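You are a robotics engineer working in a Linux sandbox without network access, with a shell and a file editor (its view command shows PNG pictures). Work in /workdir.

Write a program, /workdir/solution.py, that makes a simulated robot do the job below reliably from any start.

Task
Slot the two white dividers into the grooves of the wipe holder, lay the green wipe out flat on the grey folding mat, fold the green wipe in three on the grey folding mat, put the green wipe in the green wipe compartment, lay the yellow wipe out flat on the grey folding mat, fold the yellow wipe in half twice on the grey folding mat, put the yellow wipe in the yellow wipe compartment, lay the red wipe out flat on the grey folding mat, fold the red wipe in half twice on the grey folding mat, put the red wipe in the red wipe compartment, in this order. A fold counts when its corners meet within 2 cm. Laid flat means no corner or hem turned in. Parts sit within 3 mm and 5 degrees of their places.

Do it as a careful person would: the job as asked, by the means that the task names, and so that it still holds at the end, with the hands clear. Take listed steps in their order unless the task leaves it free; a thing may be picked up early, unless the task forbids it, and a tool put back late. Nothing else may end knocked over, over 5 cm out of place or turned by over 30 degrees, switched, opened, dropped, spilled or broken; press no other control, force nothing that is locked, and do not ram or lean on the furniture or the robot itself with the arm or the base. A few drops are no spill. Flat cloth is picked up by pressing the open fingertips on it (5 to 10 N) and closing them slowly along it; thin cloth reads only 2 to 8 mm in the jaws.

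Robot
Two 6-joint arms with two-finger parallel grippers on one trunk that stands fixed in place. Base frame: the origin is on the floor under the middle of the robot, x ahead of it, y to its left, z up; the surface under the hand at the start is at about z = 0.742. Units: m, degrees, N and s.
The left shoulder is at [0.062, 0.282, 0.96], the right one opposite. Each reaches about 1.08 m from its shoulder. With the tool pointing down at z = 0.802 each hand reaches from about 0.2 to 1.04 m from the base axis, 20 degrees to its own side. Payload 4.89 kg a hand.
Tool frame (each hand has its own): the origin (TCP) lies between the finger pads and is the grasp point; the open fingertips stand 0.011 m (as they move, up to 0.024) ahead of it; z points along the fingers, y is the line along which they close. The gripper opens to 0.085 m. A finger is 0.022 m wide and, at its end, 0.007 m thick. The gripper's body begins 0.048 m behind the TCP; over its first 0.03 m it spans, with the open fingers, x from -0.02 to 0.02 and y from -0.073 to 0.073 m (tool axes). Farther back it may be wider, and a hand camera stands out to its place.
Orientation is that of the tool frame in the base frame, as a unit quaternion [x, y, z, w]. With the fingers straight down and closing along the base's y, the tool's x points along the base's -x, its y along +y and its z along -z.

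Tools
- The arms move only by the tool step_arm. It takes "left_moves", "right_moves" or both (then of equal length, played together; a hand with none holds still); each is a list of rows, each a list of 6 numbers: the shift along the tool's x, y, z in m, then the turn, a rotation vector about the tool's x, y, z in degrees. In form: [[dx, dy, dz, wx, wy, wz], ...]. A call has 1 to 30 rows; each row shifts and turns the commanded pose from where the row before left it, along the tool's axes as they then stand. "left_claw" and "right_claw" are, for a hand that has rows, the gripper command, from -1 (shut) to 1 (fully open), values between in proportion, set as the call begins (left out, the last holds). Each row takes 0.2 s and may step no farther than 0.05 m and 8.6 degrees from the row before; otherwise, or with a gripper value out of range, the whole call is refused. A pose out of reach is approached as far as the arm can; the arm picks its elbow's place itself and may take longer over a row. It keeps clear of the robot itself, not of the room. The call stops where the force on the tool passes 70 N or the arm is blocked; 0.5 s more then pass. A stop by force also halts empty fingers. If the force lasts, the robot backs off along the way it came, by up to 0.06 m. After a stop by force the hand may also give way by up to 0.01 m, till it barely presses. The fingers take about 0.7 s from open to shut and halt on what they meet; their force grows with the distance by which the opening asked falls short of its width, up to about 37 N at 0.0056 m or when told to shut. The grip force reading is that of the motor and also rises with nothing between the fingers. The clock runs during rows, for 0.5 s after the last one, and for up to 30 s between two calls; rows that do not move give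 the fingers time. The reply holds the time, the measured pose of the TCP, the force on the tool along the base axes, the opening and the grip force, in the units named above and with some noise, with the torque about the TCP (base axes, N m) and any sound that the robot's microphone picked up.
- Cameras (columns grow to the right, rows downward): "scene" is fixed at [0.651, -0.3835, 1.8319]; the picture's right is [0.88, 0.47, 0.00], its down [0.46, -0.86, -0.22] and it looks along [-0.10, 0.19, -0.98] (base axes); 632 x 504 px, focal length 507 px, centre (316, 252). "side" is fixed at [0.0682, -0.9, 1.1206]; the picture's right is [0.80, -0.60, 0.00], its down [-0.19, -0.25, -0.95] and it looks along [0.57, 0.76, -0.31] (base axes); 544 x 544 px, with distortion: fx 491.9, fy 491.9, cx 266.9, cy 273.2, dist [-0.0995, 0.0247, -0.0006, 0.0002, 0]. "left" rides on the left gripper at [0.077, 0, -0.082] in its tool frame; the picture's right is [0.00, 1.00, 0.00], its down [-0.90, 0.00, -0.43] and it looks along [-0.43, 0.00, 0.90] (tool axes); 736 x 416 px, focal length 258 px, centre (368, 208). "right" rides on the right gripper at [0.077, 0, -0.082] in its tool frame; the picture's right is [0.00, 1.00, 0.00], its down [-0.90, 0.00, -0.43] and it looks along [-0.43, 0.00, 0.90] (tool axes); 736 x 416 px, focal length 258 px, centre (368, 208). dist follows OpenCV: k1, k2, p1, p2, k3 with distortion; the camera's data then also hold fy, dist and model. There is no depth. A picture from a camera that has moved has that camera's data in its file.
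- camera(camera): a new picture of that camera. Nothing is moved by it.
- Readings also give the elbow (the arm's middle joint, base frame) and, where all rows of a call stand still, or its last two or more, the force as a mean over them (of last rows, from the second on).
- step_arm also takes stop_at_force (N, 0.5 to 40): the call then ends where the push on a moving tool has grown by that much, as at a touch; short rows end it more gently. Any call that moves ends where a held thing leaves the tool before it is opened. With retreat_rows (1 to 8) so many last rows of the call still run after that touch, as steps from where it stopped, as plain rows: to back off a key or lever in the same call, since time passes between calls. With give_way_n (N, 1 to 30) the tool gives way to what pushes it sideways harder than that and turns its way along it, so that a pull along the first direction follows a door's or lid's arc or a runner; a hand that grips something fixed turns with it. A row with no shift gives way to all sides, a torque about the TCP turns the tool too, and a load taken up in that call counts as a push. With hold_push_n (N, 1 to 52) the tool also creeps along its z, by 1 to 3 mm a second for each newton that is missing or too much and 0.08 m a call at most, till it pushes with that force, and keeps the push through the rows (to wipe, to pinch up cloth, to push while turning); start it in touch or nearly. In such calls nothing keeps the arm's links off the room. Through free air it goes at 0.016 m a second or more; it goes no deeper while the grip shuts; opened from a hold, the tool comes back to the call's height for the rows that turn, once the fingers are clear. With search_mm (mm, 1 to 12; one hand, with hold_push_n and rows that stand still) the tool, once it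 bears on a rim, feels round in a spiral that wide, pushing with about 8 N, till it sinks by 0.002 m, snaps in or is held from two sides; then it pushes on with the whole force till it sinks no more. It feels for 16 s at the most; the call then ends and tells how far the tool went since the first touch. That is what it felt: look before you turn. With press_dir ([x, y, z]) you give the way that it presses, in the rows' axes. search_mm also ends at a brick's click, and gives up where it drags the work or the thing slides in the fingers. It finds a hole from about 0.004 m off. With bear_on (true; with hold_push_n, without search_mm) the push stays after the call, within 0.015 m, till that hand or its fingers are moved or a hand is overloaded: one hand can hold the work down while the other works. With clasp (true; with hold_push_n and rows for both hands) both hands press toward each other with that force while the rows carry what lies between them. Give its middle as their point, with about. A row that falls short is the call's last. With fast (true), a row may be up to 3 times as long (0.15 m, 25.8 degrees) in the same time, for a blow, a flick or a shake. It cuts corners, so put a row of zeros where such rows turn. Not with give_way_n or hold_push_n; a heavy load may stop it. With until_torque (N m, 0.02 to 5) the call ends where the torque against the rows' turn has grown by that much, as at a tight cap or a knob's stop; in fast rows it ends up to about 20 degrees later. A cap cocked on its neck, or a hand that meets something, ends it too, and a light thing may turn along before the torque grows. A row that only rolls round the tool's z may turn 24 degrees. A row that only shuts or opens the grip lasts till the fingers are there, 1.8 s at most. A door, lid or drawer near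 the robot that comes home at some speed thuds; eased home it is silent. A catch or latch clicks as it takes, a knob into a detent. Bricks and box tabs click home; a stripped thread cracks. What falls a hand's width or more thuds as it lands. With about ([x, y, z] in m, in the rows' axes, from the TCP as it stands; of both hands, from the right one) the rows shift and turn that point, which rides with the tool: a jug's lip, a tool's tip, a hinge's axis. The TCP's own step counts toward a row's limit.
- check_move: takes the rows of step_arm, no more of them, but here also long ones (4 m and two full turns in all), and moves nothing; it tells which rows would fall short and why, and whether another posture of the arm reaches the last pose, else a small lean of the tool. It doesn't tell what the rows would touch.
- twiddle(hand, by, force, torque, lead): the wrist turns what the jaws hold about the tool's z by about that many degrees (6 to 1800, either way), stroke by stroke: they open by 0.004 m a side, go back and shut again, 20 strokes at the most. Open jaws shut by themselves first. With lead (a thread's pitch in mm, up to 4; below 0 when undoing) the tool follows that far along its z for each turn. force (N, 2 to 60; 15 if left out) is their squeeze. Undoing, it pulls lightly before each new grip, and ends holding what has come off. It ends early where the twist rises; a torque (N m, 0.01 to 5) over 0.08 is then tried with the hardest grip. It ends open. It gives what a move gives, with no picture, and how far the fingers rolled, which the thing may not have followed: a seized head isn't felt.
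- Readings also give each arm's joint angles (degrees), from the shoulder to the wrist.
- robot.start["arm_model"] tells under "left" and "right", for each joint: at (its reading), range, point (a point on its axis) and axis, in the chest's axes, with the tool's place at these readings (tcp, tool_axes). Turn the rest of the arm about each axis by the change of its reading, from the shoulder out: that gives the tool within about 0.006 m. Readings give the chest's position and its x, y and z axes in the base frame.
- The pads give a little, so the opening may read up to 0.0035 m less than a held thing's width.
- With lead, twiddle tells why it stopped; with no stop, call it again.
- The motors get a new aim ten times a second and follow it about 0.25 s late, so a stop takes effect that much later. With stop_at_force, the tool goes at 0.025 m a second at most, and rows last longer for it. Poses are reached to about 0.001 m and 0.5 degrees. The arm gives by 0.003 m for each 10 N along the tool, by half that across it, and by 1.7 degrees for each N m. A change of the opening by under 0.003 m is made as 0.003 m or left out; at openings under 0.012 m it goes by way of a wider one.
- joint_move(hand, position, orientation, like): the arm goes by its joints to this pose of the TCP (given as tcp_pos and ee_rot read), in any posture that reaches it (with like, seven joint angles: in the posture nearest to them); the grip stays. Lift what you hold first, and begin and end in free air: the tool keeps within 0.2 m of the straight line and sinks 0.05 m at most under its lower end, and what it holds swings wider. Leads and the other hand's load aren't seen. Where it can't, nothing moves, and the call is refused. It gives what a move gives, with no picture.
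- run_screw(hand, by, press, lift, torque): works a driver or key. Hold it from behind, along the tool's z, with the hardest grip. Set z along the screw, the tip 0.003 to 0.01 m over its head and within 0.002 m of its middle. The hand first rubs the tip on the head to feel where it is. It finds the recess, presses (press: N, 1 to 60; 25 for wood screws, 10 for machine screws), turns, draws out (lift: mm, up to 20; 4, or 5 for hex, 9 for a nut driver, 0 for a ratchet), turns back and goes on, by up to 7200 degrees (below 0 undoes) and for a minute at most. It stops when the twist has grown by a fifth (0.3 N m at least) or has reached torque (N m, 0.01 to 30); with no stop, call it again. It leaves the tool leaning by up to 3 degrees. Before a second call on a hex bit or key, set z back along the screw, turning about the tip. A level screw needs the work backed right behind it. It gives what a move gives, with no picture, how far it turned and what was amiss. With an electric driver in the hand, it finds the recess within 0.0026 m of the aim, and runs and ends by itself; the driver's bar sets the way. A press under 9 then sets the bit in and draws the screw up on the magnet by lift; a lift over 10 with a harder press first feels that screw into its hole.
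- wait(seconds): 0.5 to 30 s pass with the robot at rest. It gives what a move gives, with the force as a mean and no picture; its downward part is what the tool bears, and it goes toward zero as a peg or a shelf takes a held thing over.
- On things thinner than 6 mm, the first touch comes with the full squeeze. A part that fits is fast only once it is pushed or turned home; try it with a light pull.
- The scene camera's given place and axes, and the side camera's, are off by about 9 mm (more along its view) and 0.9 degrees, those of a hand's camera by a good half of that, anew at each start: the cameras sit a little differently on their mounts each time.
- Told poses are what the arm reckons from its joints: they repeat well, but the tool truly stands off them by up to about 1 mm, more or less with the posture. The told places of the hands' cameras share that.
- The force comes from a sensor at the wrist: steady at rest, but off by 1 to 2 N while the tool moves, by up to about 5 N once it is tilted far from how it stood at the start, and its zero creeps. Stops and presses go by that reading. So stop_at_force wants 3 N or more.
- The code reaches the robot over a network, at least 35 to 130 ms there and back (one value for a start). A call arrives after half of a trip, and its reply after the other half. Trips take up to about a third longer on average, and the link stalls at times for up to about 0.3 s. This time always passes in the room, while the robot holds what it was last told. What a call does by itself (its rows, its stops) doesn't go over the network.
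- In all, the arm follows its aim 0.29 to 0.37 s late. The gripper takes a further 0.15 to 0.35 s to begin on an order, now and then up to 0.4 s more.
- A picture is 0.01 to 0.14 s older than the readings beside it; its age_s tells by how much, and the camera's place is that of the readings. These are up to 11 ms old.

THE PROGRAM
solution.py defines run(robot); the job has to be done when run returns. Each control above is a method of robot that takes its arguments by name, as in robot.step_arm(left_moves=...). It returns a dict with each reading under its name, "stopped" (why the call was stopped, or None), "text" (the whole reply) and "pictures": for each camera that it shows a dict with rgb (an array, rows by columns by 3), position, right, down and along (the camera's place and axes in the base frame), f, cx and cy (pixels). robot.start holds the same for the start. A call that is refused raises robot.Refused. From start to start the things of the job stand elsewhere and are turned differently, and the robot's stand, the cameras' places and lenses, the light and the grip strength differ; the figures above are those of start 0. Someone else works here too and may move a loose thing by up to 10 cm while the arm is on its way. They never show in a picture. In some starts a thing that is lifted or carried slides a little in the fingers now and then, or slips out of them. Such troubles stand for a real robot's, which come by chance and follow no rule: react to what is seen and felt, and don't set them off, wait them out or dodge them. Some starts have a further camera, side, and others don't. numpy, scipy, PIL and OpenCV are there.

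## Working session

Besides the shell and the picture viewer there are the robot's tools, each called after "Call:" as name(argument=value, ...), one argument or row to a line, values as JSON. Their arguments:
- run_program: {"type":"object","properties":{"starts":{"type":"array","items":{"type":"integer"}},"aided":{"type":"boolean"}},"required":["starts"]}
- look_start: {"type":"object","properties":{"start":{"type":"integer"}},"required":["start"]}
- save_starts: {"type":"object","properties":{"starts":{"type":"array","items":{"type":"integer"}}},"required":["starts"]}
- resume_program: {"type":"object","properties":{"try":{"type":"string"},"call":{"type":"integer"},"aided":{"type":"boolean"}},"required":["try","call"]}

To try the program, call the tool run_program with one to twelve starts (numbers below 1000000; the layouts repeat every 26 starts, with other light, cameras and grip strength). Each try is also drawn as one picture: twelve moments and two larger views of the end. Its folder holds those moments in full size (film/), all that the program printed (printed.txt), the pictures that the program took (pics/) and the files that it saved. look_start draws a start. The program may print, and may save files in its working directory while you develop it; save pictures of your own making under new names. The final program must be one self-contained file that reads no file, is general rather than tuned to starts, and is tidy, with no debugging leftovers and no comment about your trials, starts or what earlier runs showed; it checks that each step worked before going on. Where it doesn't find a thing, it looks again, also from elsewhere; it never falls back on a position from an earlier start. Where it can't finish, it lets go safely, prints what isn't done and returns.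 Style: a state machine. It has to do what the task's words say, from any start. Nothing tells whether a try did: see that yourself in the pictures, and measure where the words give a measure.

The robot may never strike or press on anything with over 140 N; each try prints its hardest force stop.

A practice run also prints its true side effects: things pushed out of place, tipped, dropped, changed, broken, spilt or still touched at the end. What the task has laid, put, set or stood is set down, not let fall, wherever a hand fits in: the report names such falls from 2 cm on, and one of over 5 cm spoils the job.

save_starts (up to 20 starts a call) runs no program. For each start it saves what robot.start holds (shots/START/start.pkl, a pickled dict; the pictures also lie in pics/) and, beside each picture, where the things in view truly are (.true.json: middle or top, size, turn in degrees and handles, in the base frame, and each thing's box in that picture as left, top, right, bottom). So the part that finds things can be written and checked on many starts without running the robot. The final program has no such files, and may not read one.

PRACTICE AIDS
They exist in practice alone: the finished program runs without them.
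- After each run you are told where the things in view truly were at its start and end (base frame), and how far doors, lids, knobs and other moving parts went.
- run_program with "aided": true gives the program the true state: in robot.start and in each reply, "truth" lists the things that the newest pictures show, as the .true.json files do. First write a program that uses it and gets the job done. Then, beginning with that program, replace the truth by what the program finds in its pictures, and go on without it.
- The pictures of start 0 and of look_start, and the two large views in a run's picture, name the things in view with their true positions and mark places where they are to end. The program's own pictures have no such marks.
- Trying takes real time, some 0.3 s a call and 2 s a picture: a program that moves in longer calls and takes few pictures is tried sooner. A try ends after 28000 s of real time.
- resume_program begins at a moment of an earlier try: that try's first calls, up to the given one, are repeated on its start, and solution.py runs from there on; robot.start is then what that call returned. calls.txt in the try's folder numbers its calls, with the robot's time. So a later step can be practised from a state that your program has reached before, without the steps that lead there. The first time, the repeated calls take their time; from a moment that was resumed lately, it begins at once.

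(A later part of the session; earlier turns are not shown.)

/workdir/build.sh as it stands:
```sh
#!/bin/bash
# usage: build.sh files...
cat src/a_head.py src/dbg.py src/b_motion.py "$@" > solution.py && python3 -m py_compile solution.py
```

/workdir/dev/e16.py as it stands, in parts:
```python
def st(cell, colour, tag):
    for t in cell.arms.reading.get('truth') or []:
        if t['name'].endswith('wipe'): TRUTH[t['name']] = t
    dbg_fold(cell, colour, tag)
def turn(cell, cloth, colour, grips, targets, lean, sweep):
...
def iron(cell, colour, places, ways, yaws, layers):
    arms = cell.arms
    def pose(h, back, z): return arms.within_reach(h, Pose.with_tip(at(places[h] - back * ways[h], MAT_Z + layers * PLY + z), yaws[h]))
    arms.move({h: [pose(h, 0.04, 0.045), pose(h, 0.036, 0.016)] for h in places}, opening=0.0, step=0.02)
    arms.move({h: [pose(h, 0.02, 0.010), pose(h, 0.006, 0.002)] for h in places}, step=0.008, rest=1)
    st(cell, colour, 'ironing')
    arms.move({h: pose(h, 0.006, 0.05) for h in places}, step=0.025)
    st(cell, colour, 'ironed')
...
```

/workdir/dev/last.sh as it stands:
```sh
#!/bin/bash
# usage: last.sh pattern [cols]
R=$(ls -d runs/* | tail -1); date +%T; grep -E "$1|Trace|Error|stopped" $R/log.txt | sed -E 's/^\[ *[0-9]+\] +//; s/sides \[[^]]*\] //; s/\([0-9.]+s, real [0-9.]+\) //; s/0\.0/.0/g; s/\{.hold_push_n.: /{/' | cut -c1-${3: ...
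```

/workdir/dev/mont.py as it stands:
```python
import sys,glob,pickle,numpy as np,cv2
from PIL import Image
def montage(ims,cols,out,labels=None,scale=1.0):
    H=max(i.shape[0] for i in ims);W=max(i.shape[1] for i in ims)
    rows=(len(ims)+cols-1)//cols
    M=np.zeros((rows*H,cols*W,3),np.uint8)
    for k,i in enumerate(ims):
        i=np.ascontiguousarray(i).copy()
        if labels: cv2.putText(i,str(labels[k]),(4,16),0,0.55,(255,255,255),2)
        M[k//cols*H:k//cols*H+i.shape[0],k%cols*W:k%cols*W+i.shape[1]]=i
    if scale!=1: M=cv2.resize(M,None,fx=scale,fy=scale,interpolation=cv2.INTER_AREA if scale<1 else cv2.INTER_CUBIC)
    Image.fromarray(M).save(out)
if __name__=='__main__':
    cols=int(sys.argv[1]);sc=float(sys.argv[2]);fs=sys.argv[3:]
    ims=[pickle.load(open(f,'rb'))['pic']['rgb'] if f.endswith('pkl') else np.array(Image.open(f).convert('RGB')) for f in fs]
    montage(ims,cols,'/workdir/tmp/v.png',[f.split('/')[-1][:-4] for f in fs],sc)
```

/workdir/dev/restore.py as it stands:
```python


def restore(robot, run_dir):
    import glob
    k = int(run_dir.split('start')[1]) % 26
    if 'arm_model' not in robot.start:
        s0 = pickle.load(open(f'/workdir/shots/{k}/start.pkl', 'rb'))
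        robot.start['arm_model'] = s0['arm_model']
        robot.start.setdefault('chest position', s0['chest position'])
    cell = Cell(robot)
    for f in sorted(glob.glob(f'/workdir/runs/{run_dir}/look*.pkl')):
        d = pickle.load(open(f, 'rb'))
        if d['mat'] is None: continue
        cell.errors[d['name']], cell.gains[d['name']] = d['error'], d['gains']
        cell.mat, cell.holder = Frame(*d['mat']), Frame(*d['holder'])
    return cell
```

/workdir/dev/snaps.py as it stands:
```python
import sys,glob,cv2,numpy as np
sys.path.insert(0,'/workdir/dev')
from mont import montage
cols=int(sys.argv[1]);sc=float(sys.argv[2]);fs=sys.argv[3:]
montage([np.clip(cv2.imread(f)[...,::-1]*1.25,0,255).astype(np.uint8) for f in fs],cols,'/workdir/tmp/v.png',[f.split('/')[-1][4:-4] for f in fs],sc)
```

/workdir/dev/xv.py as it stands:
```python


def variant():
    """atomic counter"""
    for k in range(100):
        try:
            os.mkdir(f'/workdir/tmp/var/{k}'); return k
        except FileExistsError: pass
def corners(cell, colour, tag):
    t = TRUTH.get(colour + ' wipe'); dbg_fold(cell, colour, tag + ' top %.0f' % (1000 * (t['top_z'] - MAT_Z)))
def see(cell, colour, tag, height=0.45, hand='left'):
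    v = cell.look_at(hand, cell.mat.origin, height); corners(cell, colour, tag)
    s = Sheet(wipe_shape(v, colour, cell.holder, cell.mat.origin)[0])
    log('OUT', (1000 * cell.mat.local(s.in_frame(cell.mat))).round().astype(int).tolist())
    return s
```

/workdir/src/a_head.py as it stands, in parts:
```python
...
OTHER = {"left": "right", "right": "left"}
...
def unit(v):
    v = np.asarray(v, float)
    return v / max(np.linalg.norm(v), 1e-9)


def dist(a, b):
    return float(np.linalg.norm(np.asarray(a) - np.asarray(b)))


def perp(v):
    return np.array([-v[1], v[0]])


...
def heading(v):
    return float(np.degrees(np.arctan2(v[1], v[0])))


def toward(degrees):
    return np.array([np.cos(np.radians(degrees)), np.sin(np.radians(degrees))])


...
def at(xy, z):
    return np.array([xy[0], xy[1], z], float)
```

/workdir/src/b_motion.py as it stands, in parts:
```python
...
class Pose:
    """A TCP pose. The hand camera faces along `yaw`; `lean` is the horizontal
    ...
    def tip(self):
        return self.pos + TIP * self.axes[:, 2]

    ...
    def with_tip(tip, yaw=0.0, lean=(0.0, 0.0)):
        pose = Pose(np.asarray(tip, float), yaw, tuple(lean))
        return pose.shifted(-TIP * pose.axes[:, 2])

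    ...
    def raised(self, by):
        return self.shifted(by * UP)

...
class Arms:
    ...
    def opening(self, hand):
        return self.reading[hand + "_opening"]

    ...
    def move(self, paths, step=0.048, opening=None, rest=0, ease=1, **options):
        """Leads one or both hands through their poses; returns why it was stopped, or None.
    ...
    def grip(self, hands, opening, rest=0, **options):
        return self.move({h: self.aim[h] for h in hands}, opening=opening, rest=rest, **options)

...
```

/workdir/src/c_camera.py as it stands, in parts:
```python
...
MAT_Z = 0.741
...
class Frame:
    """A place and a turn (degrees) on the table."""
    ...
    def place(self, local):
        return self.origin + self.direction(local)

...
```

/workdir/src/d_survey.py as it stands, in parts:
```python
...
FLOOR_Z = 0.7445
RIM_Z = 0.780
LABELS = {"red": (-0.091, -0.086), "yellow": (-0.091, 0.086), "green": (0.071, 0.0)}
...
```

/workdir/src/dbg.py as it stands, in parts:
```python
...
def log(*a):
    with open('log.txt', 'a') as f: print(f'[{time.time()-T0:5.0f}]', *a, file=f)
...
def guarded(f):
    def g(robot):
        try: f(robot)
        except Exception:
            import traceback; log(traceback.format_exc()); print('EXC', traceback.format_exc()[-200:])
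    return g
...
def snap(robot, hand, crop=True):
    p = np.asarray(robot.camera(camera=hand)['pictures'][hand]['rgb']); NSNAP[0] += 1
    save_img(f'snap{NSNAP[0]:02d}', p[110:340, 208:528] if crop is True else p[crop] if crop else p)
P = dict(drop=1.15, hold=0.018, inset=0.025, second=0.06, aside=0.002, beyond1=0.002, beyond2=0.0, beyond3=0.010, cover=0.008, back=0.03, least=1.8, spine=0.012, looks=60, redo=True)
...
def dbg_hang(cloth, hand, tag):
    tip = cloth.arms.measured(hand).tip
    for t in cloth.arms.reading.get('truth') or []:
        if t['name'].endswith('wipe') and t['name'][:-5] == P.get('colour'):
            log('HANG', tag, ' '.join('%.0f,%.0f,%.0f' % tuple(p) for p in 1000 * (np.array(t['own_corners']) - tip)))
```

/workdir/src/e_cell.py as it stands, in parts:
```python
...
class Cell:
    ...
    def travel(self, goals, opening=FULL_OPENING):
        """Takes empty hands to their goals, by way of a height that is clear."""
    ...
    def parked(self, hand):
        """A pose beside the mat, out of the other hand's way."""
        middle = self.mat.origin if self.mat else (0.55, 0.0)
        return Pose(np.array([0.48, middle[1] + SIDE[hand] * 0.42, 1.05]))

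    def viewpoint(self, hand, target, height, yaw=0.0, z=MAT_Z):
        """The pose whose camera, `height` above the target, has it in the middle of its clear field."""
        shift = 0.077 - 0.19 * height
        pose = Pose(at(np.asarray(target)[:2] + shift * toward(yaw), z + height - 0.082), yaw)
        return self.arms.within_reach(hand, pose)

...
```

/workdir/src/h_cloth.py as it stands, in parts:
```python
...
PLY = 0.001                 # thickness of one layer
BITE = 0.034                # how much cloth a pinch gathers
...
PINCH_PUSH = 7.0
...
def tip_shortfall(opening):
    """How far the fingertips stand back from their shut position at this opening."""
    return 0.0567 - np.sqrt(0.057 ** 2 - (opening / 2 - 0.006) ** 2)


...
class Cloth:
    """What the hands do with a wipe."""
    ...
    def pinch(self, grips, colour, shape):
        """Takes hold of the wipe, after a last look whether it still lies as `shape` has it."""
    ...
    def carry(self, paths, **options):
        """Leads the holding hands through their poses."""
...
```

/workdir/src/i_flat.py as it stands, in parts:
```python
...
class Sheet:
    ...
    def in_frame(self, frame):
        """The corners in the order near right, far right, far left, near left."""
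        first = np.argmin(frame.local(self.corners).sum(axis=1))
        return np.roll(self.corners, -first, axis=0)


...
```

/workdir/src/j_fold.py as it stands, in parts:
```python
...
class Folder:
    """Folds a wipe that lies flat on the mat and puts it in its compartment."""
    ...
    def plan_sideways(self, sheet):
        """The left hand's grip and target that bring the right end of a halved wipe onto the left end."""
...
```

Call:
resume_program(
  try="025_start22",
  call=61,
  aided=true,
)

```text
start 22: the program ran to its end; ended at 160 s after 38 calls; force stops 0; side effects: none; picture: runs/033_start22/film.png
truly, at the start (base frame, m): white divider middle [0.701, -0.365, 0.78], turned -90.0 degrees; white divider middle [0.745, -0.365, 0.78], turned -90.0 degrees; green wipe middle [0.773, 0.044, 0.754], its own corners [[0.785, 0.085, 0.741], [0.719, 0.136, 0.751], [0.746, -0.054, 0.741], [0.843, -0.058, 0.743]], 34% lying open; grey folding mat top [0.488, -0.005, 0.741], turned -90.0 degrees; green wipe compartment top [0.594, -0.373, 0.744], turned -90.0 degrees; yellow wipe middle [0.43, 0.308, 0.756], its own corners [[0.41, 0.272, 0.741], [0.478, 0.209, 0.756], [0.455, 0.411, 0.741], [0.35, 0.363, 0.742]], 28% lying open; yellow wipe compartment top [0.432, -0.287, 0.744], turned -90.0 degrees; red wipe middle [0.723, 0.383, 0.755], its own corners [[0.694, 0.367, 0.741], [0.645, 0.306, 0.748], [0.828, 0.4, 0.741], [0.799, 0.49, 0.742]], 35% lying open; red wipe compartment top [0.432, -0.459, 0.744], turned -90.0 degrees
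truly, at the end (base frame, m): white divider middle [0.701, -0.365, 0.78], turned -90.0 degrees; white divider middle [0.745, -0.365, 0.78], turned -90.0 degrees; green wipe middle [0.773, 0.044, 0.754], its own corners [[0.785, 0.085, 0.741], [0.719, 0.136, 0.751], [0.746, -0.054, 0.741], [0.843, -0.058, 0.743]], 34% lying open; grey folding mat top [0.488, -0.005, 0.741], turned -90.0 degrees; green wipe compartment top [0.594, -0.373, 0.744], turned -90.0 degrees; yellow wipe middle [0.43, 0.308, 0.756], its own corners [[0.41, 0.272, 0.741], [0.478, 0.209, 0.756], [0.455, 0.411, 0.741], [0.35, 0.363, 0.742]], 28% lying open; yellow wipe compartment top [0.432, -0.287, 0.744], turned -90.0 degrees; red wipe middle [0.553, 0.094, 0.746], its own corners [[0.59, 0.156, 0.742], [0.615, 0.163, 0.759], [0.619, 0.147, 0.742], [0.619, 0.148, 0.75]], 27% lying open; red wipe compartment top [0.432, -0.459, 0.744], turned -90.0 degrees
```

```bash
cd /workdir; dev/last.sh 'TRUE|OUT|PINCH|lean' 2 2>/dev/null; cp tmp/v.png tmp/v1.png
```

```text
18:16:39
TRUE before top 13 r 0.98 -145,-118,1 131,-121,4 129,151,7 -139,158,5 
OUT [[-150, -116], [131, -126], [135, 154], [-143, 158]]
PINCH [('l', 1, 1, .0027), ('r', 1, 1, .0023)]
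TRUE pinched r 0.91 -123,-118,3 129,-122,4 129,151,7 -121,154,4 
TRUE held r 0.49 98,-123,9 129,-124,6 130,152,4 100,149,14 max2d 31 3d 32
TRUE opened r 0.5 97,-119,28 130,-124,3 130,152,2 108,148,33 max2d 33 3d 42
TRUE released r 0.49 110,-123,20 130,-123,4 130,152,5 121,152,19 max2d 20 3d 26
TRUE ironing r 0.5 134,-123,2 130,-124,1 131,152,1 134,153,3 max2d 4 3d 4
TRUE ironed r 0.51 128,-123,16 130,-124,3 130,152,4 131,153,11 max2d 2 3d 13
TRUE half top 18 r 0.51 128,-123,16 130,-124,3 130,152,4 131,153,11 max2d 2 3d 13
OUT [[-5, -122], [137, -126], [139, 157], [-3, 159]]
PINCH [('l', 2, 0, .0063)]
TRUE pinched r 0.48 108,-109,31 122,-115,3 130,152,4 131,153,11 max2d 15 3d 32
TRUE held r 0.24 98,139,28 122,121,32 131,152,1 131,153,9 max2d 36 3d 45
TRUE opened r 0.25 110,162,14 127,138,35 131,152,1 131,153,9 max2d 29 3d 37
TRUE released r 0.26 111,160,3 125,145,33 131,152,1 131,153,10 max2d 22 3d 36
TRUE ironing r 0.27 101,159,4 127,170,14 130,152,1 132,154,3 max2d 31 3d 31
TRUE ironed r 0.27 102,161,1 127,168,18 131,152,1 131,153,9 max2d 30 3d 31
TRUE quarter top 18 r 0.27 102,161,1 127,168,18 131,152,1 131,153,9 max2d 30 3d 31
OUT [[-7, 29], [141, 29], [136, 175], [-8, 180]]
```

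Call:
resume_program(
  try="025_start22",
  call=61,
  aided=true,
)

```text
start 22: the program ran to its end; ended at 160 s after 37 calls; force stops 0; side effects: none; picture: runs/034_start22/film.png
truly, at the start (base frame, m): white divider middle [0.701, -0.365, 0.78], turned -90.0 degrees; white divider middle [0.745, -0.365, 0.78], turned -90.0 degrees; green wipe middle [0.773, 0.044, 0.754], its own corners [[0.785, 0.085, 0.741], [0.719, 0.136, 0.751], [0.746, -0.054, 0.741], [0.843, -0.058, 0.743]], 34% lying open; grey folding mat top [0.488, -0.005, 0.741], turned -90.0 degrees; green wipe compartment top [0.594, -0.373, 0.744], turned -90.0 degrees; yellow wipe middle [0.43, 0.308, 0.756], its own corners [[0.41, 0.272, 0.741], [0.478, 0.209, 0.756], [0.455, 0.411, 0.741], [0.35, 0.363, 0.742]], 28% lying open; yellow wipe compartment top [0.432, -0.287, 0.744], turned -90.0 degrees; red wipe middle [0.723, 0.383, 0.755], its own corners [[0.694, 0.367, 0.741], [0.645, 0.306, 0.748], [0.828, 0.4, 0.741], [0.799, 0.49, 0.742]], 35% lying open; red wipe compartment top [0.432, -0.459, 0.744], turned -90.0 degrees
truly, at the end (base frame, m): white divider middle [0.701, -0.365, 0.78], turned -90.0 degrees; white divider middle [0.745, -0.365, 0.78], turned -90.0 degrees; green wipe middle [0.773, 0.044, 0.754], its own corners [[0.785, 0.085, 0.741], [0.719, 0.136, 0.751], [0.746, -0.054, 0.741], [0.843, -0.058, 0.743]], 34% lying open; grey folding mat top [0.488, -0.005, 0.741], turned -90.0 degrees; green wipe compartment top [0.594, -0.373, 0.744], turned -90.0 degrees; yellow wipe middle [0.43, 0.308, 0.756], its own corners [[0.41, 0.272, 0.741], [0.478, 0.209, 0.756], [0.455, 0.411, 0.741], [0.35, 0.363, 0.742]], 28% lying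 open; yellow wipe compartment top [0.432, -0.287, 0.744], turned -90.0 degrees; red wipe middle [0.569, 0.083, 0.747], its own corners [[0.602, 0.158, 0.742], [0.627, 0.158, 0.761], [0.614, 0.146, 0.742], [0.625, 0.146, 0.748]], 28% lying open; red wipe compartment top [0.432, -0.459, 0.744], turned -90.0 degrees
```

```bash
cd /workdir; dev/last.sh 'TRUE|OUT|PINCH|lean' 2 2>/dev/null; python3 -c "
import cv2,numpy as np
cv2.imwrite('tmp/v.png',np.hstack([cv2.imread('tmp/v1.png'),cv2.imread('tmp/v.png')]))"
```

```text
18:19:39
TRUE before top 13 r 0.98 -145,-118,1 131,-121,4 129,151,7 -139,158,5 
OUT [[-150, -116], [131, -125], [135, 154], [-143, 158]]
PINCH [('l', 1, 1, .0023), ('r', 1, 1, .0023)]
TRUE pinched r 0.92 -124,-115,5 129,-122,4 129,151,7 -112,155,3 
TRUE held r 0.48 96,-119,8 129,-122,5 129,152,7 103,150,16 max2d 33 3d 33
TRUE opened r 0.48 96,-120,17 131,-122,1 129,152,7 99,150,24 max2d 35 3d 39
TRUE released r 0.5 166,-121,20 186,-117,3 126,151,1 131,150,17 max2d 20 3d 27
TRUE ironing r 0.51 167,-121,21 186,-117,3 126,151,1 139,151,2 max2d 19 3d 26
TRUE ironed r 0.5 167,-121,20 186,-117,3 126,151,1 134,150,16 max2d 19 3d 26
TRUE half top 21 r 0.5 167,-121,20 186,-117,3 126,151,1 134,150,16 max2d 19 3d 26
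OUT [[54, -150], [189, -122], [145, 155], [4, 131]]
PINCH [('l', 2, 0, .0067)]
TRUE pinched r 0.48 156,-111,26 178,-110,3 126,151,1 134,150,16 max2d 22 3d 32
TRUE held r 0.24 116,116,29 142,111,23 126,151,1 135,150,13 max2d 43 3d 48
TRUE opened r 0.25 112,140,29 142,126,32 126,151,1 134,150,14 max2d 33 3d 43
TRUE released r 0.27 116,161,1 140,158,22 126,151,1 137,151,7 max2d 24 3d 32
TRUE ironing r 0.27 114,163,1 139,160,21 126,151,1 137,152,3 max2d 25 3d 32
TRUE ironed r 0.28 114,163,1 139,163,20 126,151,1 137,151,7 max2d 26 3d 31
TRUE quarter top 20 r 0.28 114,163,1 139,163,20 126,151,1 137,151,7 max2d 26 3d 31
OUT [[24, 6], [162, 30], [146, 175], [0, 163]]
```

```bash
cd /workdir; grep -n camera runs/033_start22/calls.txt | tail -6; cat > dev/e17.py <<'EOF'
def run(robot):
    cell = restore(robot, '025_start22'); arms = cell.arms; cloth = Cloth(cell); colour = 'red'
    v = variant()
    P['second'] = [0.014, 0.03, 0.11][v]
    s = see(cell, colour, 'before')
    folder = Folder(cell, cloth, colour)
    P['beyond2'] = 0.0
    grips, targets = folder.plan_sideways(s)
    cloth.pinch(grips, colour, s.shape); st(cell, colour, 'pinched')
    ways = turn(cell, cloth, colour, grips, targets, 45, 0)
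    cell.travel({'left': cell.viewpoint('left', cell.mat.place((0.06, 0.08)), 0.25)}); snap(robot, 'left', (slice(20, 300), slice(210, 530)))
    iron(cell, colour, {'left': targets['left'] + (P['second'] - 0.012) * toward(cell.mat.turn)}, ways, {h: g.yaw for h, g in grips.items()}, 4)
    cell.travel({'left': cell.viewpoint('left', cell.mat.place((0.06, 0.08)), 0.25)}); snap(robot, 'left', (slice(20, 300), slice(210, 530)))
run = guarded(run)
EOF
sed -n '1,/^def run/p' dev/e16.py | head -n -1 > dev/lab0.py
rm -rf tmp/var; mkdir -p tmp/var; ./build.sh src/[c-j]_*.py dev/restore.py dev/xv.py dev/lab0.py dev/e17.py
```

```text
65:65 108.2 s camera
80:80 133.0 s camera
81:81 133.2 s camera
83:83 135.4 s camera
98:98 159.5 s camera
99:99 159.7 s camera
```

Call:
resume_program(
  try="033_start22",
  call=81,
  aided=true,
)

```text
start 22: the program ran to its end; ended at 165 s after 22 calls; force stops 0; side effects: none; picture: runs/035_start22/film.png
truly, at the start (base frame, m): white divider middle [0.701, -0.365, 0.78], turned -90.0 degrees; white divider middle [0.745, -0.365, 0.78], turned -90.0 degrees; green wipe middle [0.773, 0.044, 0.754], its own corners [[0.785, 0.085, 0.741], [0.719, 0.136, 0.751], [0.746, -0.054, 0.741], [0.843, -0.058, 0.743]], 34% lying open; grey folding mat top [0.488, -0.005, 0.741], turned -90.0 degrees; green wipe compartment top [0.594, -0.373, 0.744], turned -90.0 degrees; yellow wipe middle [0.43, 0.308, 0.756], its own corners [[0.41, 0.272, 0.741], [0.478, 0.209, 0.756], [0.455, 0.411, 0.741], [0.35, 0.363, 0.742]], 28% lying open; yellow wipe compartment top [0.432, -0.287, 0.744], turned -90.0 degrees; red wipe middle [0.723, 0.383, 0.755], its own corners [[0.694, 0.367, 0.741], [0.645, 0.306, 0.748],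 [0.828, 0.4, 0.741], [0.799, 0.49, 0.742]], 35% lying open; red wipe compartment top [0.432, -0.459, 0.744], turned -90.0 degrees
truly, at the end (base frame, m): white divider middle [0.701, -0.365, 0.78], turned -90.0 degrees; white divider middle [0.745, -0.365, 0.78], turned -90.0 degrees; green wipe middle [0.773, 0.044, 0.754], its own corners [[0.785, 0.085, 0.741], [0.719, 0.136, 0.751], [0.746, -0.054, 0.741], [0.843, -0.058, 0.743]], 34% lying open; grey folding mat top [0.488, -0.005, 0.741], turned -90.0 degrees; green wipe compartment top [0.594, -0.373, 0.744], turned -90.0 degrees; yellow wipe middle [0.43, 0.308, 0.756], its own corners [[0.41, 0.272, 0.741], [0.478, 0.209, 0.756], [0.455, 0.411, 0.741], [0.35, 0.363, 0.742]], 28% lying open; yellow wipe compartment top [0.432, -0.287, 0.744], turned -90.0 degrees; red wipe middle [0.556, 0.08, 0.748], its own corners [[0.619, 0.152, 0.749], [0.618, 0.121, 0.757], [0.619, 0.147, 0.742], [0.62, 0.15, 0.745]], 26% lying open; red wipe compartment top [0.432, -0.459, 0.744], turned -90.0 degrees
```

```bash
cd /workdir; dev/last.sh 'TRUE|PINCH|lean' 2 2>/dev/null; cp tmp/v.png tmp/v1.png
```

```text
18:23:50
TRUE before top 18 r 0.51 128,-123,16 130,-124,3 130,152,4 131,153,11 max2d 2 3d 13
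PINCH [('l', 2, 0, .0053)]
TRUE pinched r 0.5 132,-99,6 130,-98,1 130,152,4 131,153,11 max2d 2 3d 7
TRUE held r 0.25 132,126,13 130,121,9 130,152,1 132,154,3 max2d 33 3d 34
TRUE opened r 0.25 132,128,23 130,122,15 130,152,1 132,156,3 max2d 34 3d 36
TRUE released r 0.25 134,139,20 130,124,13 131,152,1 132,155,5 max2d 31 3d 32
TRUE ironing r 0.26 131,157,4 131,128,17 130,152,1 132,155,3 max2d 29 3d 32
TRUE ironed r 0.26 131,157,8 130,126,16 131,152,1 132,155,4 max2d 31 3d 32
```

Call:
resume_program(
  try="033_start22",
  call=81,
  aided=true,
)

```text
start 22: the program ran to its end; ended at 164 s after 22 calls; force stops 0; side effects: none; picture: runs/036_start22/film.png
truly, at the start (base frame, m): white divider middle [0.701, -0.365, 0.78], turned -90.0 degrees; white divider middle [0.745, -0.365, 0.78], turned -90.0 degrees; green wipe middle [0.773, 0.044, 0.754], its own corners [[0.785, 0.085, 0.741], [0.719, 0.136, 0.751], [0.746, -0.054, 0.741], [0.843, -0.058, 0.743]], 34% lying open; grey folding mat top [0.488, -0.005, 0.741], turned -90.0 degrees; green wipe compartment top [0.594, -0.373, 0.744], turned -90.0 degrees; yellow wipe middle [0.43, 0.308, 0.756], its own corners [[0.41, 0.272, 0.741], [0.478, 0.209, 0.756], [0.455, 0.411, 0.741], [0.35, 0.363, 0.742]], 28% lying open; yellow wipe compartment top [0.432, -0.287, 0.744], turned -90.0 degrees; red wipe middle [0.723, 0.383, 0.755], its own corners [[0.694, 0.367, 0.741], [0.645, 0.306, 0.748], [0.828, 0.4, 0.741], [0.799, 0.49, 0.742]], 35% lying open; red wipe compartment top [0.432, -0.459, 0.744], turned -90.0 degrees
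truly, at the end (base frame, m): white divider middle [0.701, -0.365, 0.78], turned -90.0 degrees; white divider middle [0.745, -0.365, 0.78], turned -90.0 degrees; green wipe middle [0.773, 0.044, 0.754], its own corners [[0.785, 0.085, 0.741], [0.719, 0.136, 0.751], [0.746, -0.054, 0.741], [0.843, -0.058, 0.743]], 34% lying open; grey folding mat top [0.488, -0.005, 0.741], turned -90.0 degrees; green wipe compartment top [0.594, -0.373, 0.744], turned -90.0 degrees; yellow wipe middle [0.43, 0.308, 0.756], its own corners [[0.41, 0.272, 0.741], [0.478, 0.209, 0.756], [0.455, 0.411, 0.741], [0.35, 0.363, 0.742]], 28% lying open; yellow wipe compartment top [0.432, -0.287, 0.744], turned -90.0 degrees; red wipe middle [0.554, 0.085, 0.746], its own corners [[0.618, 0.154, 0.747], [0.619, 0.145, 0.761], [0.618, 0.147, 0.742], [0.62, 0.149, 0.745]], 27% lying open; red wipe compartment top [0.432, -0.459, 0.744], turned -90.0 degrees
```

```bash
cd /workdir; dev/last.sh 'TRUE|PINCH|lean' 2 2>/dev/null; cp tmp/v.png tmp/v2.png
```

```text
18:25:37
TRUE before top 18 r 0.51 128,-123,16 130,-124,3 130,152,4 131,153,11 max2d 2 3d 13
PINCH [('l', 2, 0, .0061)]
TRUE pinched r 0.48 132,-105,8 130,-102,1 130,152,4 131,153,11 max2d 4 3d 8
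TRUE held r 0.25 131,124,20 129,120,13 130,152,1 132,153,5 max2d 33 3d 34
TRUE opened r 0.25 132,136,32 130,125,24 131,152,1 132,154,7 max2d 29 3d 35
TRUE released r 0.26 129,159,8 129,140,25 131,152,1 132,154,5 max2d 19 3d 27
TRUE ironing r 0.27 130,160,3 131,157,5 130,152,1 133,154,3 max2d 8 3d 8
TRUE ironed r 0.27 130,159,6 131,150,20 130,152,1 132,154,4 max2d 9 3d 19
```

Call:
resume_program(
  try="033_start22",
  call=81,
  aided=true,
)

```text
start 22: the program ran to its end; ended at 163 s after 22 calls; force stops 0; side effects: none; picture: runs/037_start22/film.png
truly, at the start (base frame, m): white divider middle [0.701, -0.365, 0.78], turned -90.0 degrees; white divider middle [0.745, -0.365, 0.78], turned -90.0 degrees; green wipe middle [0.773, 0.044, 0.754], its own corners [[0.785, 0.085, 0.741], [0.719, 0.136, 0.751], [0.746, -0.054, 0.741], [0.843, -0.058, 0.743]], 34% lying open; grey folding mat top [0.488, -0.005, 0.741], turned -90.0 degrees; green wipe compartment top [0.594, -0.373, 0.744], turned -90.0 degrees; yellow wipe middle [0.43, 0.308, 0.756], its own corners [[0.41, 0.272, 0.741], [0.478, 0.209, 0.756], [0.455, 0.411, 0.741], [0.35, 0.363, 0.742]], 28% lying open; yellow wipe compartment top [0.432, -0.287, 0.744], turned -90.0 degrees; red wipe middle [0.723, 0.383, 0.755], its own corners [[0.694, 0.367, 0.741], [0.645, 0.306, 0.748], [0.828, 0.4, 0.741], [0.799, 0.49, 0.742]], 35% lying open; red wipe compartment top [0.432, -0.459, 0.744], turned -90.0 degrees
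truly, at the end (base frame, m): white divider middle [0.701, -0.365, 0.78], turned -90.0 degrees; white divider middle [0.745, -0.365, 0.78], turned -90.0 degrees; green wipe middle [0.773, 0.044, 0.754], its own corners [[0.785, 0.085, 0.741], [0.719, 0.136, 0.751], [0.746, -0.054, 0.741], [0.843, -0.058, 0.743]], 34% lying open; grey folding mat top [0.488, -0.005, 0.741], turned -90.0 degrees; green wipe compartment top [0.594, -0.373, 0.744], turned -90.0 degrees; yellow wipe middle [0.43, 0.308, 0.756], its own corners [[0.41, 0.272, 0.741], [0.478, 0.209, 0.756], [0.455, 0.411, 0.741], [0.35, 0.363, 0.742]], 28% lying open; yellow wipe compartment top [0.432, -0.287, 0.744], turned -90.0 degrees; red wipe middle [0.547, 0.075, 0.748], its own corners [[0.556, 0.123, 0.749], [0.503, -0.007, 0.745], [0.619, 0.147, 0.745], [0.619, 0.15, 0.753]], 28% lying open; red wipe compartment top [0.432, -0.459, 0.744], turned -90.0 degrees
```

```bash
cd /workdir; dev/last.sh 'TRUE|PINCH|lean' 2 2>/dev/null; python3 -c "
import cv2,numpy as np
cv2.imwrite('tmp/v.png',np.vstack([cv2.imread('tmp/v1.png'),cv2.imread('tmp/v2.png'),cv2.imread('tmp/v.png')]))"
```

```text
18:27:21
TRUE before top 18 r 0.51 128,-123,16 130,-124,3 130,152,4 131,153,11 max2d 2 3d 13
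PINCH [('l', 2, 0, .0067)]
TRUE pinched r 0.48 123,-122,15 120,-122,1 130,152,4 131,153,11 max2d 3 3d 14
TRUE held r 0.28 68,122,7 19,-8,4 130,152,4 129,153,12 max2d 1 3d 8
TRUE opened r 0.28 68,123,8 19,-8,4 130,152,4 130,153,12 max2d 1 3d 8
TRUE released r 0.28 68,128,8 15,-2,4 131,152,4 131,155,12 max2d 3 3d 9
TRUE ironing r 0.28 68,128,8 15,-2,4 132,152,1 134,155,3 max2d 4 3d 4
TRUE ironed r 0.28 68,128,8 15,-2,4 131,152,4 131,155,12 max2d 3 3d 9
```

View /workdir/tmp/v.png

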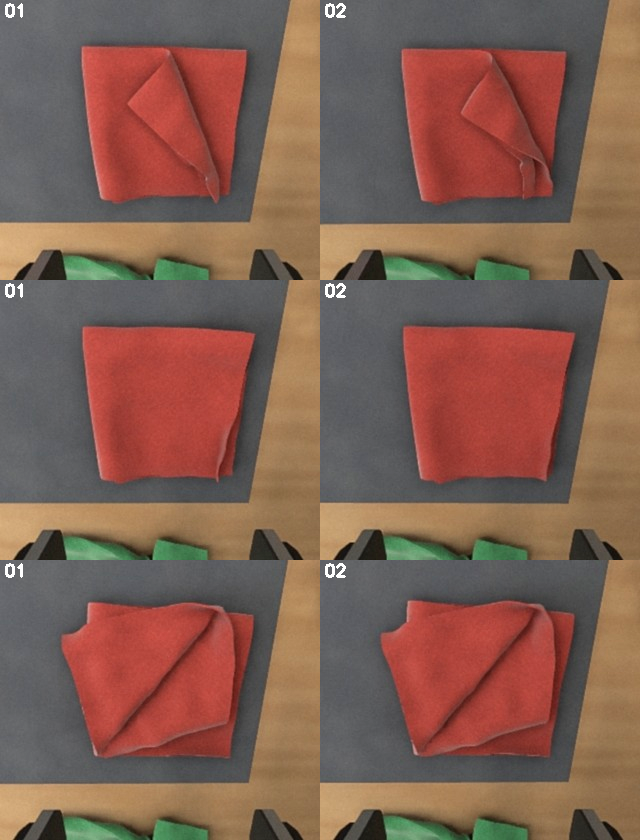

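```bash
cd /workdir; cat > dev/e17.py <<'EOF'
def run(robot):
    cell = restore(robot, '025_start22'); arms = cell.arms; cloth = Cloth(cell); colour = 'red'
    v = variant()
    P['second'], swing, rise = [(0.016, -30, 0.375), (0.016, 0, 0.25), (0.04, -15, 0.375)][v]
    def flap_path(grip, target, lean):
        way = unit(target - grip.edge)
        start, end = grip.edge + BITE * grip.inward, target - BITE * way
        r, low = rise * dist(start, end), MAT_Z + (2 * grip.layers + 7) * PLY
        return [Pose.with_tip(at((start + end) / 2 - np.cos(a) * (end - start) / 2, low + r * np.sin(a)), grip.yaw + swing * np.sin(a),
                              grip.lean * toward(grip.yaw) - lean * min(1.0, a / 2.4) * way)
                for a in np.linspace(0.0, np.pi, 9)[1:]]
    cloth.flap_path = flap_path
    s = see(cell, colour, 'before')
    folder = Folder(cell, cloth, colour)
    P['beyond2'] = 0.0
    grips, targets = folder.plan_sideways(s)
    cloth.pinch(grips, colour, s.shape); st(cell, colour, 'pinched')
    ways = turn(cell, cloth, colour, grips, targets, 45, 0)
    iron(cell, colour, {'left': targets['left'] + (P['second'] - 0.012) * toward(cell.mat.turn)}, ways, {h: g.yaw for h, g in grips.items()}, 4)
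    cell.travel({'left': cell.viewpoint('left', cell.mat.place((0.06, 0.08)), 0.25)}); snap(robot, 'left', (slice(20, 300), slice(210, 530)))
run = guarded(run)
EOF
rm -rf tmp/var; mkdir -p tmp/var; ./build.sh src/[c-j]_*.py dev/restore.py dev/xv.py dev/lab0.py dev/e17.py
```

```text
(no output)
```

Call:
resume_program(
  try="033_start22",
  call=81,
  aided=true,
)

```text
start 22: the program ran to its end; ended at 161 s after 19 calls; force stops 0; side effects: none; picture: runs/038_start22/film.png
truly, at the start (base frame, m): white divider middle [0.701, -0.365, 0.78], turned -90.0 degrees; white divider middle [0.745, -0.365, 0.78], turned -90.0 degrees; green wipe middle [0.773, 0.044, 0.754], its own corners [[0.785, 0.085, 0.741], [0.719, 0.136, 0.751], [0.746, -0.054, 0.741], [0.843, -0.058, 0.743]], 34% lying open; grey folding mat top [0.488, -0.005, 0.741], turned -90.0 degrees; green wipe compartment top [0.594, -0.373, 0.744], turned -90.0 degrees; yellow wipe middle [0.43, 0.308, 0.756], its own corners [[0.41, 0.272, 0.741], [0.478, 0.209, 0.756], [0.455, 0.411, 0.741], [0.35, 0.363, 0.742]], 28% lying open; yellow wipe compartment top [0.432, -0.287, 0.744], turned -90.0 degrees; red wipe middle [0.723, 0.383, 0.755], its own corners [[0.694, 0.367, 0.741], [0.645, 0.306, 0.748], [0.828, 0.4, 0.741], [0.799, 0.49, 0.742]], 35% lying open; red wipe compartment top [0.432, -0.459, 0.744], turned -90.0 degrees
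truly, at the end (base frame, m): white divider middle [0.701, -0.365, 0.78], turned -90.0 degrees; white divider middle [0.745, -0.365, 0.78], turned -90.0 degrees; green wipe middle [0.773, 0.044, 0.754], its own corners [[0.785, 0.085, 0.741], [0.719, 0.136, 0.751], [0.746, -0.054, 0.741], [0.843, -0.058, 0.743]], 34% lying open; grey folding mat top [0.488, -0.005, 0.741], turned -90.0 degrees; green wipe compartment top [0.594, -0.373, 0.744], turned -90.0 degrees; yellow wipe middle [0.43, 0.308, 0.756], its own corners [[0.41, 0.272, 0.741], [0.478, 0.209, 0.756], [0.455, 0.411, 0.741], [0.35, 0.363, 0.742]], 28% lying open; yellow wipe compartment top [0.432, -0.287, 0.744], turned -90.0 degrees; red wipe middle [0.558, 0.08, 0.747], its own corners [[0.62, 0.153, 0.751], [0.618, 0.124, 0.756], [0.618, 0.147, 0.742], [0.617, 0.154, 0.744]], 26% lying open; red wipe compartment top [0.432, -0.459, 0.744], turned -90.0 degrees
```

Call:
resume_program(
  try="033_start22",
  call=81,
  aided=true,
)

```text
start 22: the program ran to its end; ended at 161 s after 19 calls; force stops 0; side effects: none; picture: runs/039_start22/film.png
truly, at the start (base frame, m): white divider middle [0.701, -0.365, 0.78], turned -90.0 degrees; white divider middle [0.745, -0.365, 0.78], turned -90.0 degrees; green wipe middle [0.773, 0.044, 0.754], its own corners [[0.785, 0.085, 0.741], [0.719, 0.136, 0.751], [0.746, -0.054, 0.741], [0.843, -0.058, 0.743]], 34% lying open; grey folding mat top [0.488, -0.005, 0.741], turned -90.0 degrees; green wipe compartment top [0.594, -0.373, 0.744], turned -90.0 degrees; yellow wipe middle [0.43, 0.308, 0.756], its own corners [[0.41, 0.272, 0.741], [0.478, 0.209, 0.756], [0.455, 0.411, 0.741], [0.35, 0.363, 0.742]], 28%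 lying open; yellow wipe compartment top [0.432, -0.287, 0.744], turned -90.0 degrees; red wipe middle [0.723, 0.383, 0.755], its own corners [[0.694, 0.367, 0.741], [0.645, 0.306, 0.748], [0.828, 0.4, 0.741], [0.799, 0.49, 0.742]], 35% lying open; red wipe compartment top [0.432, -0.459, 0.744], turned -90.0 degrees
truly, at the end (base frame, m): white divider middle [0.701, -0.365, 0.78], turned -90.0 degrees; white divider middle [0.745, -0.365, 0.78], turned -90.0 degrees; green wipe middle [0.773, 0.044, 0.754], its own corners [[0.785, 0.085, 0.741], [0.719, 0.136, 0.751], [0.746, -0.054, 0.741], [0.843, -0.058, 0.743]], 34% lying open; grey folding mat top [0.488, -0.005, 0.741], turned -90.0 degrees; green wipe compartment top [0.594, -0.373, 0.744], turned -90.0 degrees; yellow wipe middle [0.43, 0.308, 0.756], its own corners [[0.41, 0.272, 0.741], [0.478, 0.209, 0.756], [0.455, 0.411, 0.741], [0.35, 0.363, 0.742]], 28% lying open; yellow wipe compartment top [0.432, -0.287, 0.744], turned -90.0 degrees; red wipe middle [0.554, 0.083, 0.746], its own corners [[0.618, 0.154, 0.75], [0.616, 0.131, 0.765], [0.619, 0.147, 0.742], [0.618, 0.154, 0.745]], 27% lying open; red wipe compartment top [0.432, -0.459, 0.744], turned -90.0 degrees
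```

Call:
resume_program(
  try="033_start22",
  call=81,
  aided=true,
)

```text
start 22: the program ran to its end; ended at 163 s after 19 calls; force stops 0; side effects: none; picture: runs/040_start22/film.png
truly, at the start (base frame, m): white divider middle [0.701, -0.365, 0.78], turned -90.0 degrees; white divider middle [0.745, -0.365, 0.78], turned -90.0 degrees; green wipe middle [0.773, 0.044, 0.754], its own corners [[0.785, 0.085, 0.741], [0.719, 0.136, 0.751], [0.746, -0.054, 0.741], [0.843, -0.058, 0.743]], 34% lying open; grey folding mat top [0.488, -0.005, 0.741], turned -90.0 degrees; green wipe compartment top [0.594, -0.373, 0.744], turned -90.0 degrees; yellow wipe middle [0.43, 0.308, 0.756], its own corners [[0.41, 0.272, 0.741], [0.478, 0.209, 0.756], [0.455, 0.411, 0.741], [0.35, 0.363, 0.742]], 28% lying open; yellow wipe compartment top [0.432, -0.287, 0.744], turned -90.0 degrees; red wipe middle [0.723, 0.383, 0.755], its own corners [[0.694, 0.367, 0.741], [0.645, 0.306, 0.748], [0.828, 0.4, 0.741], [0.799, 0.49, 0.742]], 35% lying open; red wipe compartment top [0.432, -0.459, 0.744], turned -90.0 degrees
truly, at the end (base frame, m): white divider middle [0.701, -0.365, 0.78], turned -90.0 degrees; white divider middle [0.745, -0.365, 0.78], turned -90.0 degrees; green wipe middle [0.773, 0.044, 0.754], its own corners [[0.785, 0.085, 0.741], [0.719, 0.136, 0.751], [0.746, -0.054, 0.741], [0.843, -0.058, 0.743]], 34% lying open; grey folding mat top [0.488, -0.005, 0.741], turned -90.0 degrees; green wipe compartment top [0.594, -0.373, 0.744], turned -90.0 degrees; yellow wipe middle [0.43, 0.308, 0.756], its own corners [[0.41, 0.272, 0.741], [0.478, 0.209, 0.756], [0.455, 0.411, 0.741], [0.35, 0.363, 0.742]], 28%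 lying open; yellow wipe compartment top [0.432, -0.287, 0.744], turned -90.0 degrees; red wipe middle [0.554, 0.086, 0.747], its own corners [[0.619, 0.157, 0.746], [0.617, 0.148, 0.761], [0.618, 0.147, 0.742], [0.62, 0.149, 0.744]], 27% lying open; red wipe compartment top [0.432, -0.459, 0.744], turned -90.0 degrees
```

```bash
cd /workdir; cat > dev/lastn.sh <<'EOF'
#!/bin/bash
# usage: lastn.sh N pattern cols
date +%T; S=""
for R in $(ls -d runs/* | tail -$1); do echo "-- $R"; grep -E "$2|Trace|Error|stopped" $R/log.txt | sed -E 's/^\[ *[0-9]+\] +//; s/TRUE //; s/\([0-9.]+s, real [0-9.]+\) //; s/0\.0/.0/g' | cut -c1-150; S="$S $(ls $R/snap* 2>/dev/null)"; done
python3 dev/snaps.py ${3:-4} 1 $S 2>/dev/null
EOF
chmod +x dev/lastn.sh; dev/lastn.sh 3 'TRUE (pinched|held|released|ironed)|PINCH' 3
```

```text
18:34:10
-- runs/038_start22
PINCH [('l', 2, 0, .0061)]
pinched r 0.5 132,-99,6 131,-99,1 130,152,4 131,153,11 max2d 1 3d 7
held r 0.26 132,126,13 130,121,9 130,152,1 132,154,3 max2d 33 3d 34
released r 0.26 136,138,21 131,127,14 130,152,1 130,159,7 max2d 32 3d 33
ironed r 0.26 132,158,10 130,129,15 130,152,1 129,159,3 max2d 30 3d 32
-- runs/039_start22
PINCH [('l', 2, 0, .0061)]
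pinched r 0.5 132,-99,6 131,-99,1 130,152,4 131,153,11 max2d 1 3d 7
held r 0.27 132,126,14 130,122,10 130,152,1 132,155,3 max2d 33 3d 34
released r 0.27 133,140,23 129,125,13 131,152,1 130,159,7 max2d 34 3d 35
ironed r 0.27 130,159,9 128,136,24 131,152,1 130,159,4 max2d 23 3d 31
-- runs/040_start22
PINCH [('l', 2, 0, .0063)]
pinched r 0.48 131,-106,10 129,-104,3 130,152,4 131,153,11 max2d 3 3d 8
held r 0.25 131,122,22 129,118,15 130,152,1 132,153,7 max2d 35 3d 37
released r 0.26 130,160,10 130,138,21 130,152,1 132,154,3 max2d 22 3d 25
ironed r 0.27 131,162,5 129,153,20 130,152,1 132,154,3 max2d 10 3d 19
```

View /workdir/tmp/v.png

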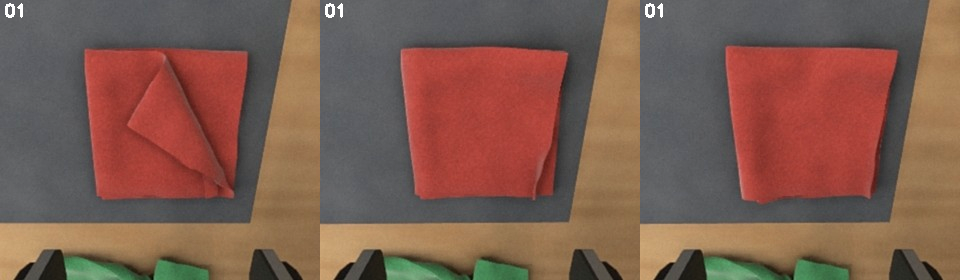

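```bash
cd /workdir; for k in 4 5 22; do awk '/STATE STOW/{p=1} p&&/TRUE|PINCH|HANG/{print} /TRUE look2/{l=$0} /STATE STOW/{print l}' runs/025_start$k/log.txt | sed -E 's/^\[ *[0-9]+\] +//' | cut -c1-120; done; grep -n camera runs/040_start22/calls.txt | tail -2
```

```text
TRUE look2 y 0.26 -137,152,1 -133,153,4 -131,148,28 -123,137,29 max2d 21 3d 35
PINCH [('r', 4, 0, 0.0037)]
TRUE pinched y 0.24 -137,153,1 -133,158,3 -137,147,23 -136,128,24 max2d 30 3d 37
HANG high -47,-13,-135 -37,4,-137 -55,16,-110 -56,26,-84
HANG low -44,-16,-117 -35,2,-120 -55,15,-109 -56,25,-83
HANG back -47,-49,-111 -37,-33,-118 -55,19,-108 -56,30,-83
HANG laid -52,36,-8 -43,51,-8 -59,85,-3 -61,64,11
TRUE STOWED y 0.24 -120,-287,4 -111,-272,4 -126,-237,8 -128,-255,23 max2d 38 3d 38
TRUE look2 r 0.27 -146,141,2 -134,140,29 -131,147,19 -144,133,4 max2d 19 3d 30
PINCH [('r', 4, 0, 0.0071)]
TRUE pinched r 0.24 -146,141,1 -135,142,26 -130,151,17 -143,137,4 max2d 19 3d 27
HANG high -65,-25,-112 -47,24,-100 -47,12,-121 -61,-2,-110
HANG low -64,-24,-112 -47,23,-100 -45,12,-121 -59,-1,-111
HANG back -65,-24,-113 -47,22,-101 -47,8,-121 -60,-4,-112
HANG laid -50,-11,-10 -56,70,9 -50,82,2 -56,73,-10
TRUE STOWED r 0.24 -119,-502,4 -121,-419,20 -114,-409,18 -121,-417,4 max2d 12 3d 18
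TRUE look2 r 0.27 110,154,4 129,132,34 131,151,2 124,151,17 max2d 29 3d 42
PINCH [('r', 4, 0, 0.004)]
TRUE pinched r 0.24 106,160,4 128,132,33 132,154,1 122,158,16 max2d 36 3d 46
HANG high 38,-6,-127 50,28,-89 55,-14,-126 49,5,-127
HANG low 34,-9,-122 51,25,-90 55,-18,-122 47,0,-122
HANG back 34,-35,-116 53,17,-92 55,-40,-122 54,-31,-122
HANG laid 21,53,-7 43,82,24 45,18,-8 48,29,-8
TRUE STOWED r 0.23 -26,-440,5 -4,-408,34 -1,-474,4 1,-464,4 max2d 42 3d 48
85:85 138.1 s camera
100:100 163.3 s camera
```

```bash
cd /workdir; cat > dev/e18.py <<'EOF'
def pleat(cell, hand, point, yaw, layers, wide):
    arms = cell.arms
    pose = Pose.with_tip(at(point, MAT_Z + layers * PLY - tip_shortfall(wide)), yaw)
    cell.travel({hand: pose.raised(0.045), OTHER[hand]: cell.parked(OTHER[hand])}, opening=wide)
    arms.move({hand: pose.raised(0.003)}, step=0.022)
    arms.grip([hand], None, rest=2, hold_push_n=PINCH_PUSH)
    for o in (0.032, 0.022, 0.013, 0.0):
        arms.grip([hand], o, hold_push_n=PINCH_PUSH)
    log('PINCH', arms.opening(hand), arms.aim[hand].tip[2] - MAT_Z)
def run(robot):
    cell = restore(robot, '025_start22'); arms = cell.arms; cloth = Cloth(cell); colour = P['colour'] = 'red'
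    v = variant()
    inside, wide = [(0.008, 0.044), (0.014, 0.05)][v]
    s = see(cell, colour, 'before')
    nr, fr, fl, nl = s.in_frame(cell.mat)
    along = unit(fr - nr); point = (nr + fr) / 2 + inside * perp(along); yaw = heading(along) - 90
    pleat(cell, 'right', point, yaw, 4, wide); st(cell, colour, 'pinched')
    place = Frame(cell.holder.place(LABELS[colour]), cell.holder.turn)
    here = arms.aim['right'].tip
    def pose(x, z): return Pose.with_tip(at(place.place((x, 0.0)), z), place.turn)
    cloth.carry({'right': [Pose.with_tip(at(here[:2] - 0.03 * perp(along), MAT_Z + 0.08), yaw), Pose.with_tip(at(here[:2] - 0.06 * perp(along), RIM_Z + 0.16), yaw), pose(-0.13, RIM_Z + 0.16)]}, step=0.035, ease=3)
    dbg_hang(cloth, 'right', 'high'); snap(robot, 'right', None)
    cloth.carry({'right': [pose(-0.13, RIM_Z + 0.08), pose(-0.06, RIM_Z + 0.07), pose(0.02, RIM_Z + 0.03), pose(0.073 - inside, FLOOR_Z + 0.012)]}, step=0.022, ease=2)
    dbg_hang(cloth, 'right', 'laid')
    arms.move({'right': arms.aim['right'].raised(-0.005)})
    arms.grip(['right'], None, rest=2, hold_push_n=4)
    for o in (0.018, 0.03, wide): arms.grip(['right'], o, hold_push_n=4)
    arms.move({'right': arms.aim['right'].raised(0.08)})
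    st(cell, colour, 'stowed')
    cell.travel({'right': cell.viewpoint('right', place.origin, 0.25)}); snap(robot, 'right', (slice(20, 300), slice(210, 530)))
run = guarded(run)
EOF
rm -rf tmp/var; mkdir -p tmp/var; ./build.sh src/[c-j]_*.py dev/restore.py dev/xv.py dev/lab0.py dev/e18.py
```

```text
(no output)
```

Call:
resume_program(
  try="040_start22",
  call=100,
  aided=true,
)

```text
start 22: the program ran to its end; ended at 197 s after 20 calls; force stops 0; side effects: none; picture: runs/041_start22/film.png
truly, at the start (base frame, m): white divider middle [0.701, -0.365, 0.78], turned -90.0 degrees; white divider middle [0.745, -0.365, 0.78], turned -90.0 degrees; green wipe middle [0.773, 0.044, 0.754], its own corners [[0.785, 0.085, 0.741], [0.719, 0.136, 0.751], [0.746, -0.054, 0.741], [0.843, -0.058, 0.743]], 34% lying open; grey folding mat top [0.488, -0.005, 0.741], turned -90.0 degrees; green wipe compartment top [0.594, -0.373, 0.744], turned -90.0 degrees; yellow wipe middle [0.43, 0.308, 0.756], its own corners [[0.41, 0.272, 0.741], [0.478, 0.209, 0.756], [0.455, 0.411, 0.741], [0.35, 0.363, 0.742]], 28% lying open; yellow wipe compartment top [0.432, -0.287, 0.744], turned -90.0 degrees; red wipe middle [0.723, 0.383, 0.755], its own corners [[0.694, 0.367, 0.741], [0.645, 0.306, 0.748], [0.828, 0.4, 0.741], [0.799, 0.49, 0.742]], 35% lying open; red wipe compartment top [0.432, -0.459, 0.744], turned -90.0 degrees
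truly, at the end (base frame, m): white divider middle [0.701, -0.365, 0.78], turned -90.0 degrees; white divider middle [0.745, -0.365, 0.78], turned -90.0 degrees; green wipe middle [0.773, 0.044, 0.754], its own corners [[0.785, 0.085, 0.741], [0.719, 0.136, 0.751], [0.746, -0.054, 0.741], [0.843, -0.058, 0.743]], 34% lying open; grey folding mat top [0.488, -0.005, 0.741], turned -90.0 degrees; green wipe compartment top [0.594, -0.373, 0.744], turned -90.0 degrees; yellow wipe middle [0.43, 0.308, 0.756], its own corners [[0.41, 0.272, 0.741], [0.478, 0.209, 0.756], [0.455, 0.411, 0.741], [0.35, 0.363, 0.742]], 28% lying open; yellow wipe compartment top [0.432, -0.287, 0.744], turned -90.0 degrees; red wipe middle [0.442, -0.454, 0.751], its own corners [[0.379, -0.388, 0.748], [0.409, -0.378, 0.771], [0.393, -0.378, 0.745], [0.379, -0.39, 0.747]], 25% lying open; red wipe compartment top [0.432, -0.459, 0.744], turned -90.0 degrees
```

```bash
cd /workdir; dev/lastn.sh 1 'TRUE|PINCH|HANG' 2; python3 -c "
import cv2,glob
f=sorted(glob.glob(sorted(glob.glob('runs/*'))[-1]+'/snap*')); cv2.imwrite('tmp/v.png',cv2.imread(f[-1]))"
```

```text
18:40:20
-- runs/041_start22
before top 22 r 0.27 131,162,5 129,153,20 130,152,1 132,154,3 max2d 10 3d 19
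PINCH .008 .0038348964339056657
pinched r 0.23 131,155,18 125,141,23 132,149,3 132,151,8 max2d 15 3d 23
HANG high -46,49,-102 -18,68,-65 -15,22,-136 -46,36,-121
HANG laid -113,71,-8 -81,82,7 -99,80,-12 -113,68,-9
stowed r 0.25 -109,-383,7 -79,-373,30 -95,-373,4 -109,-385,6 max2d 32 3d 40
```

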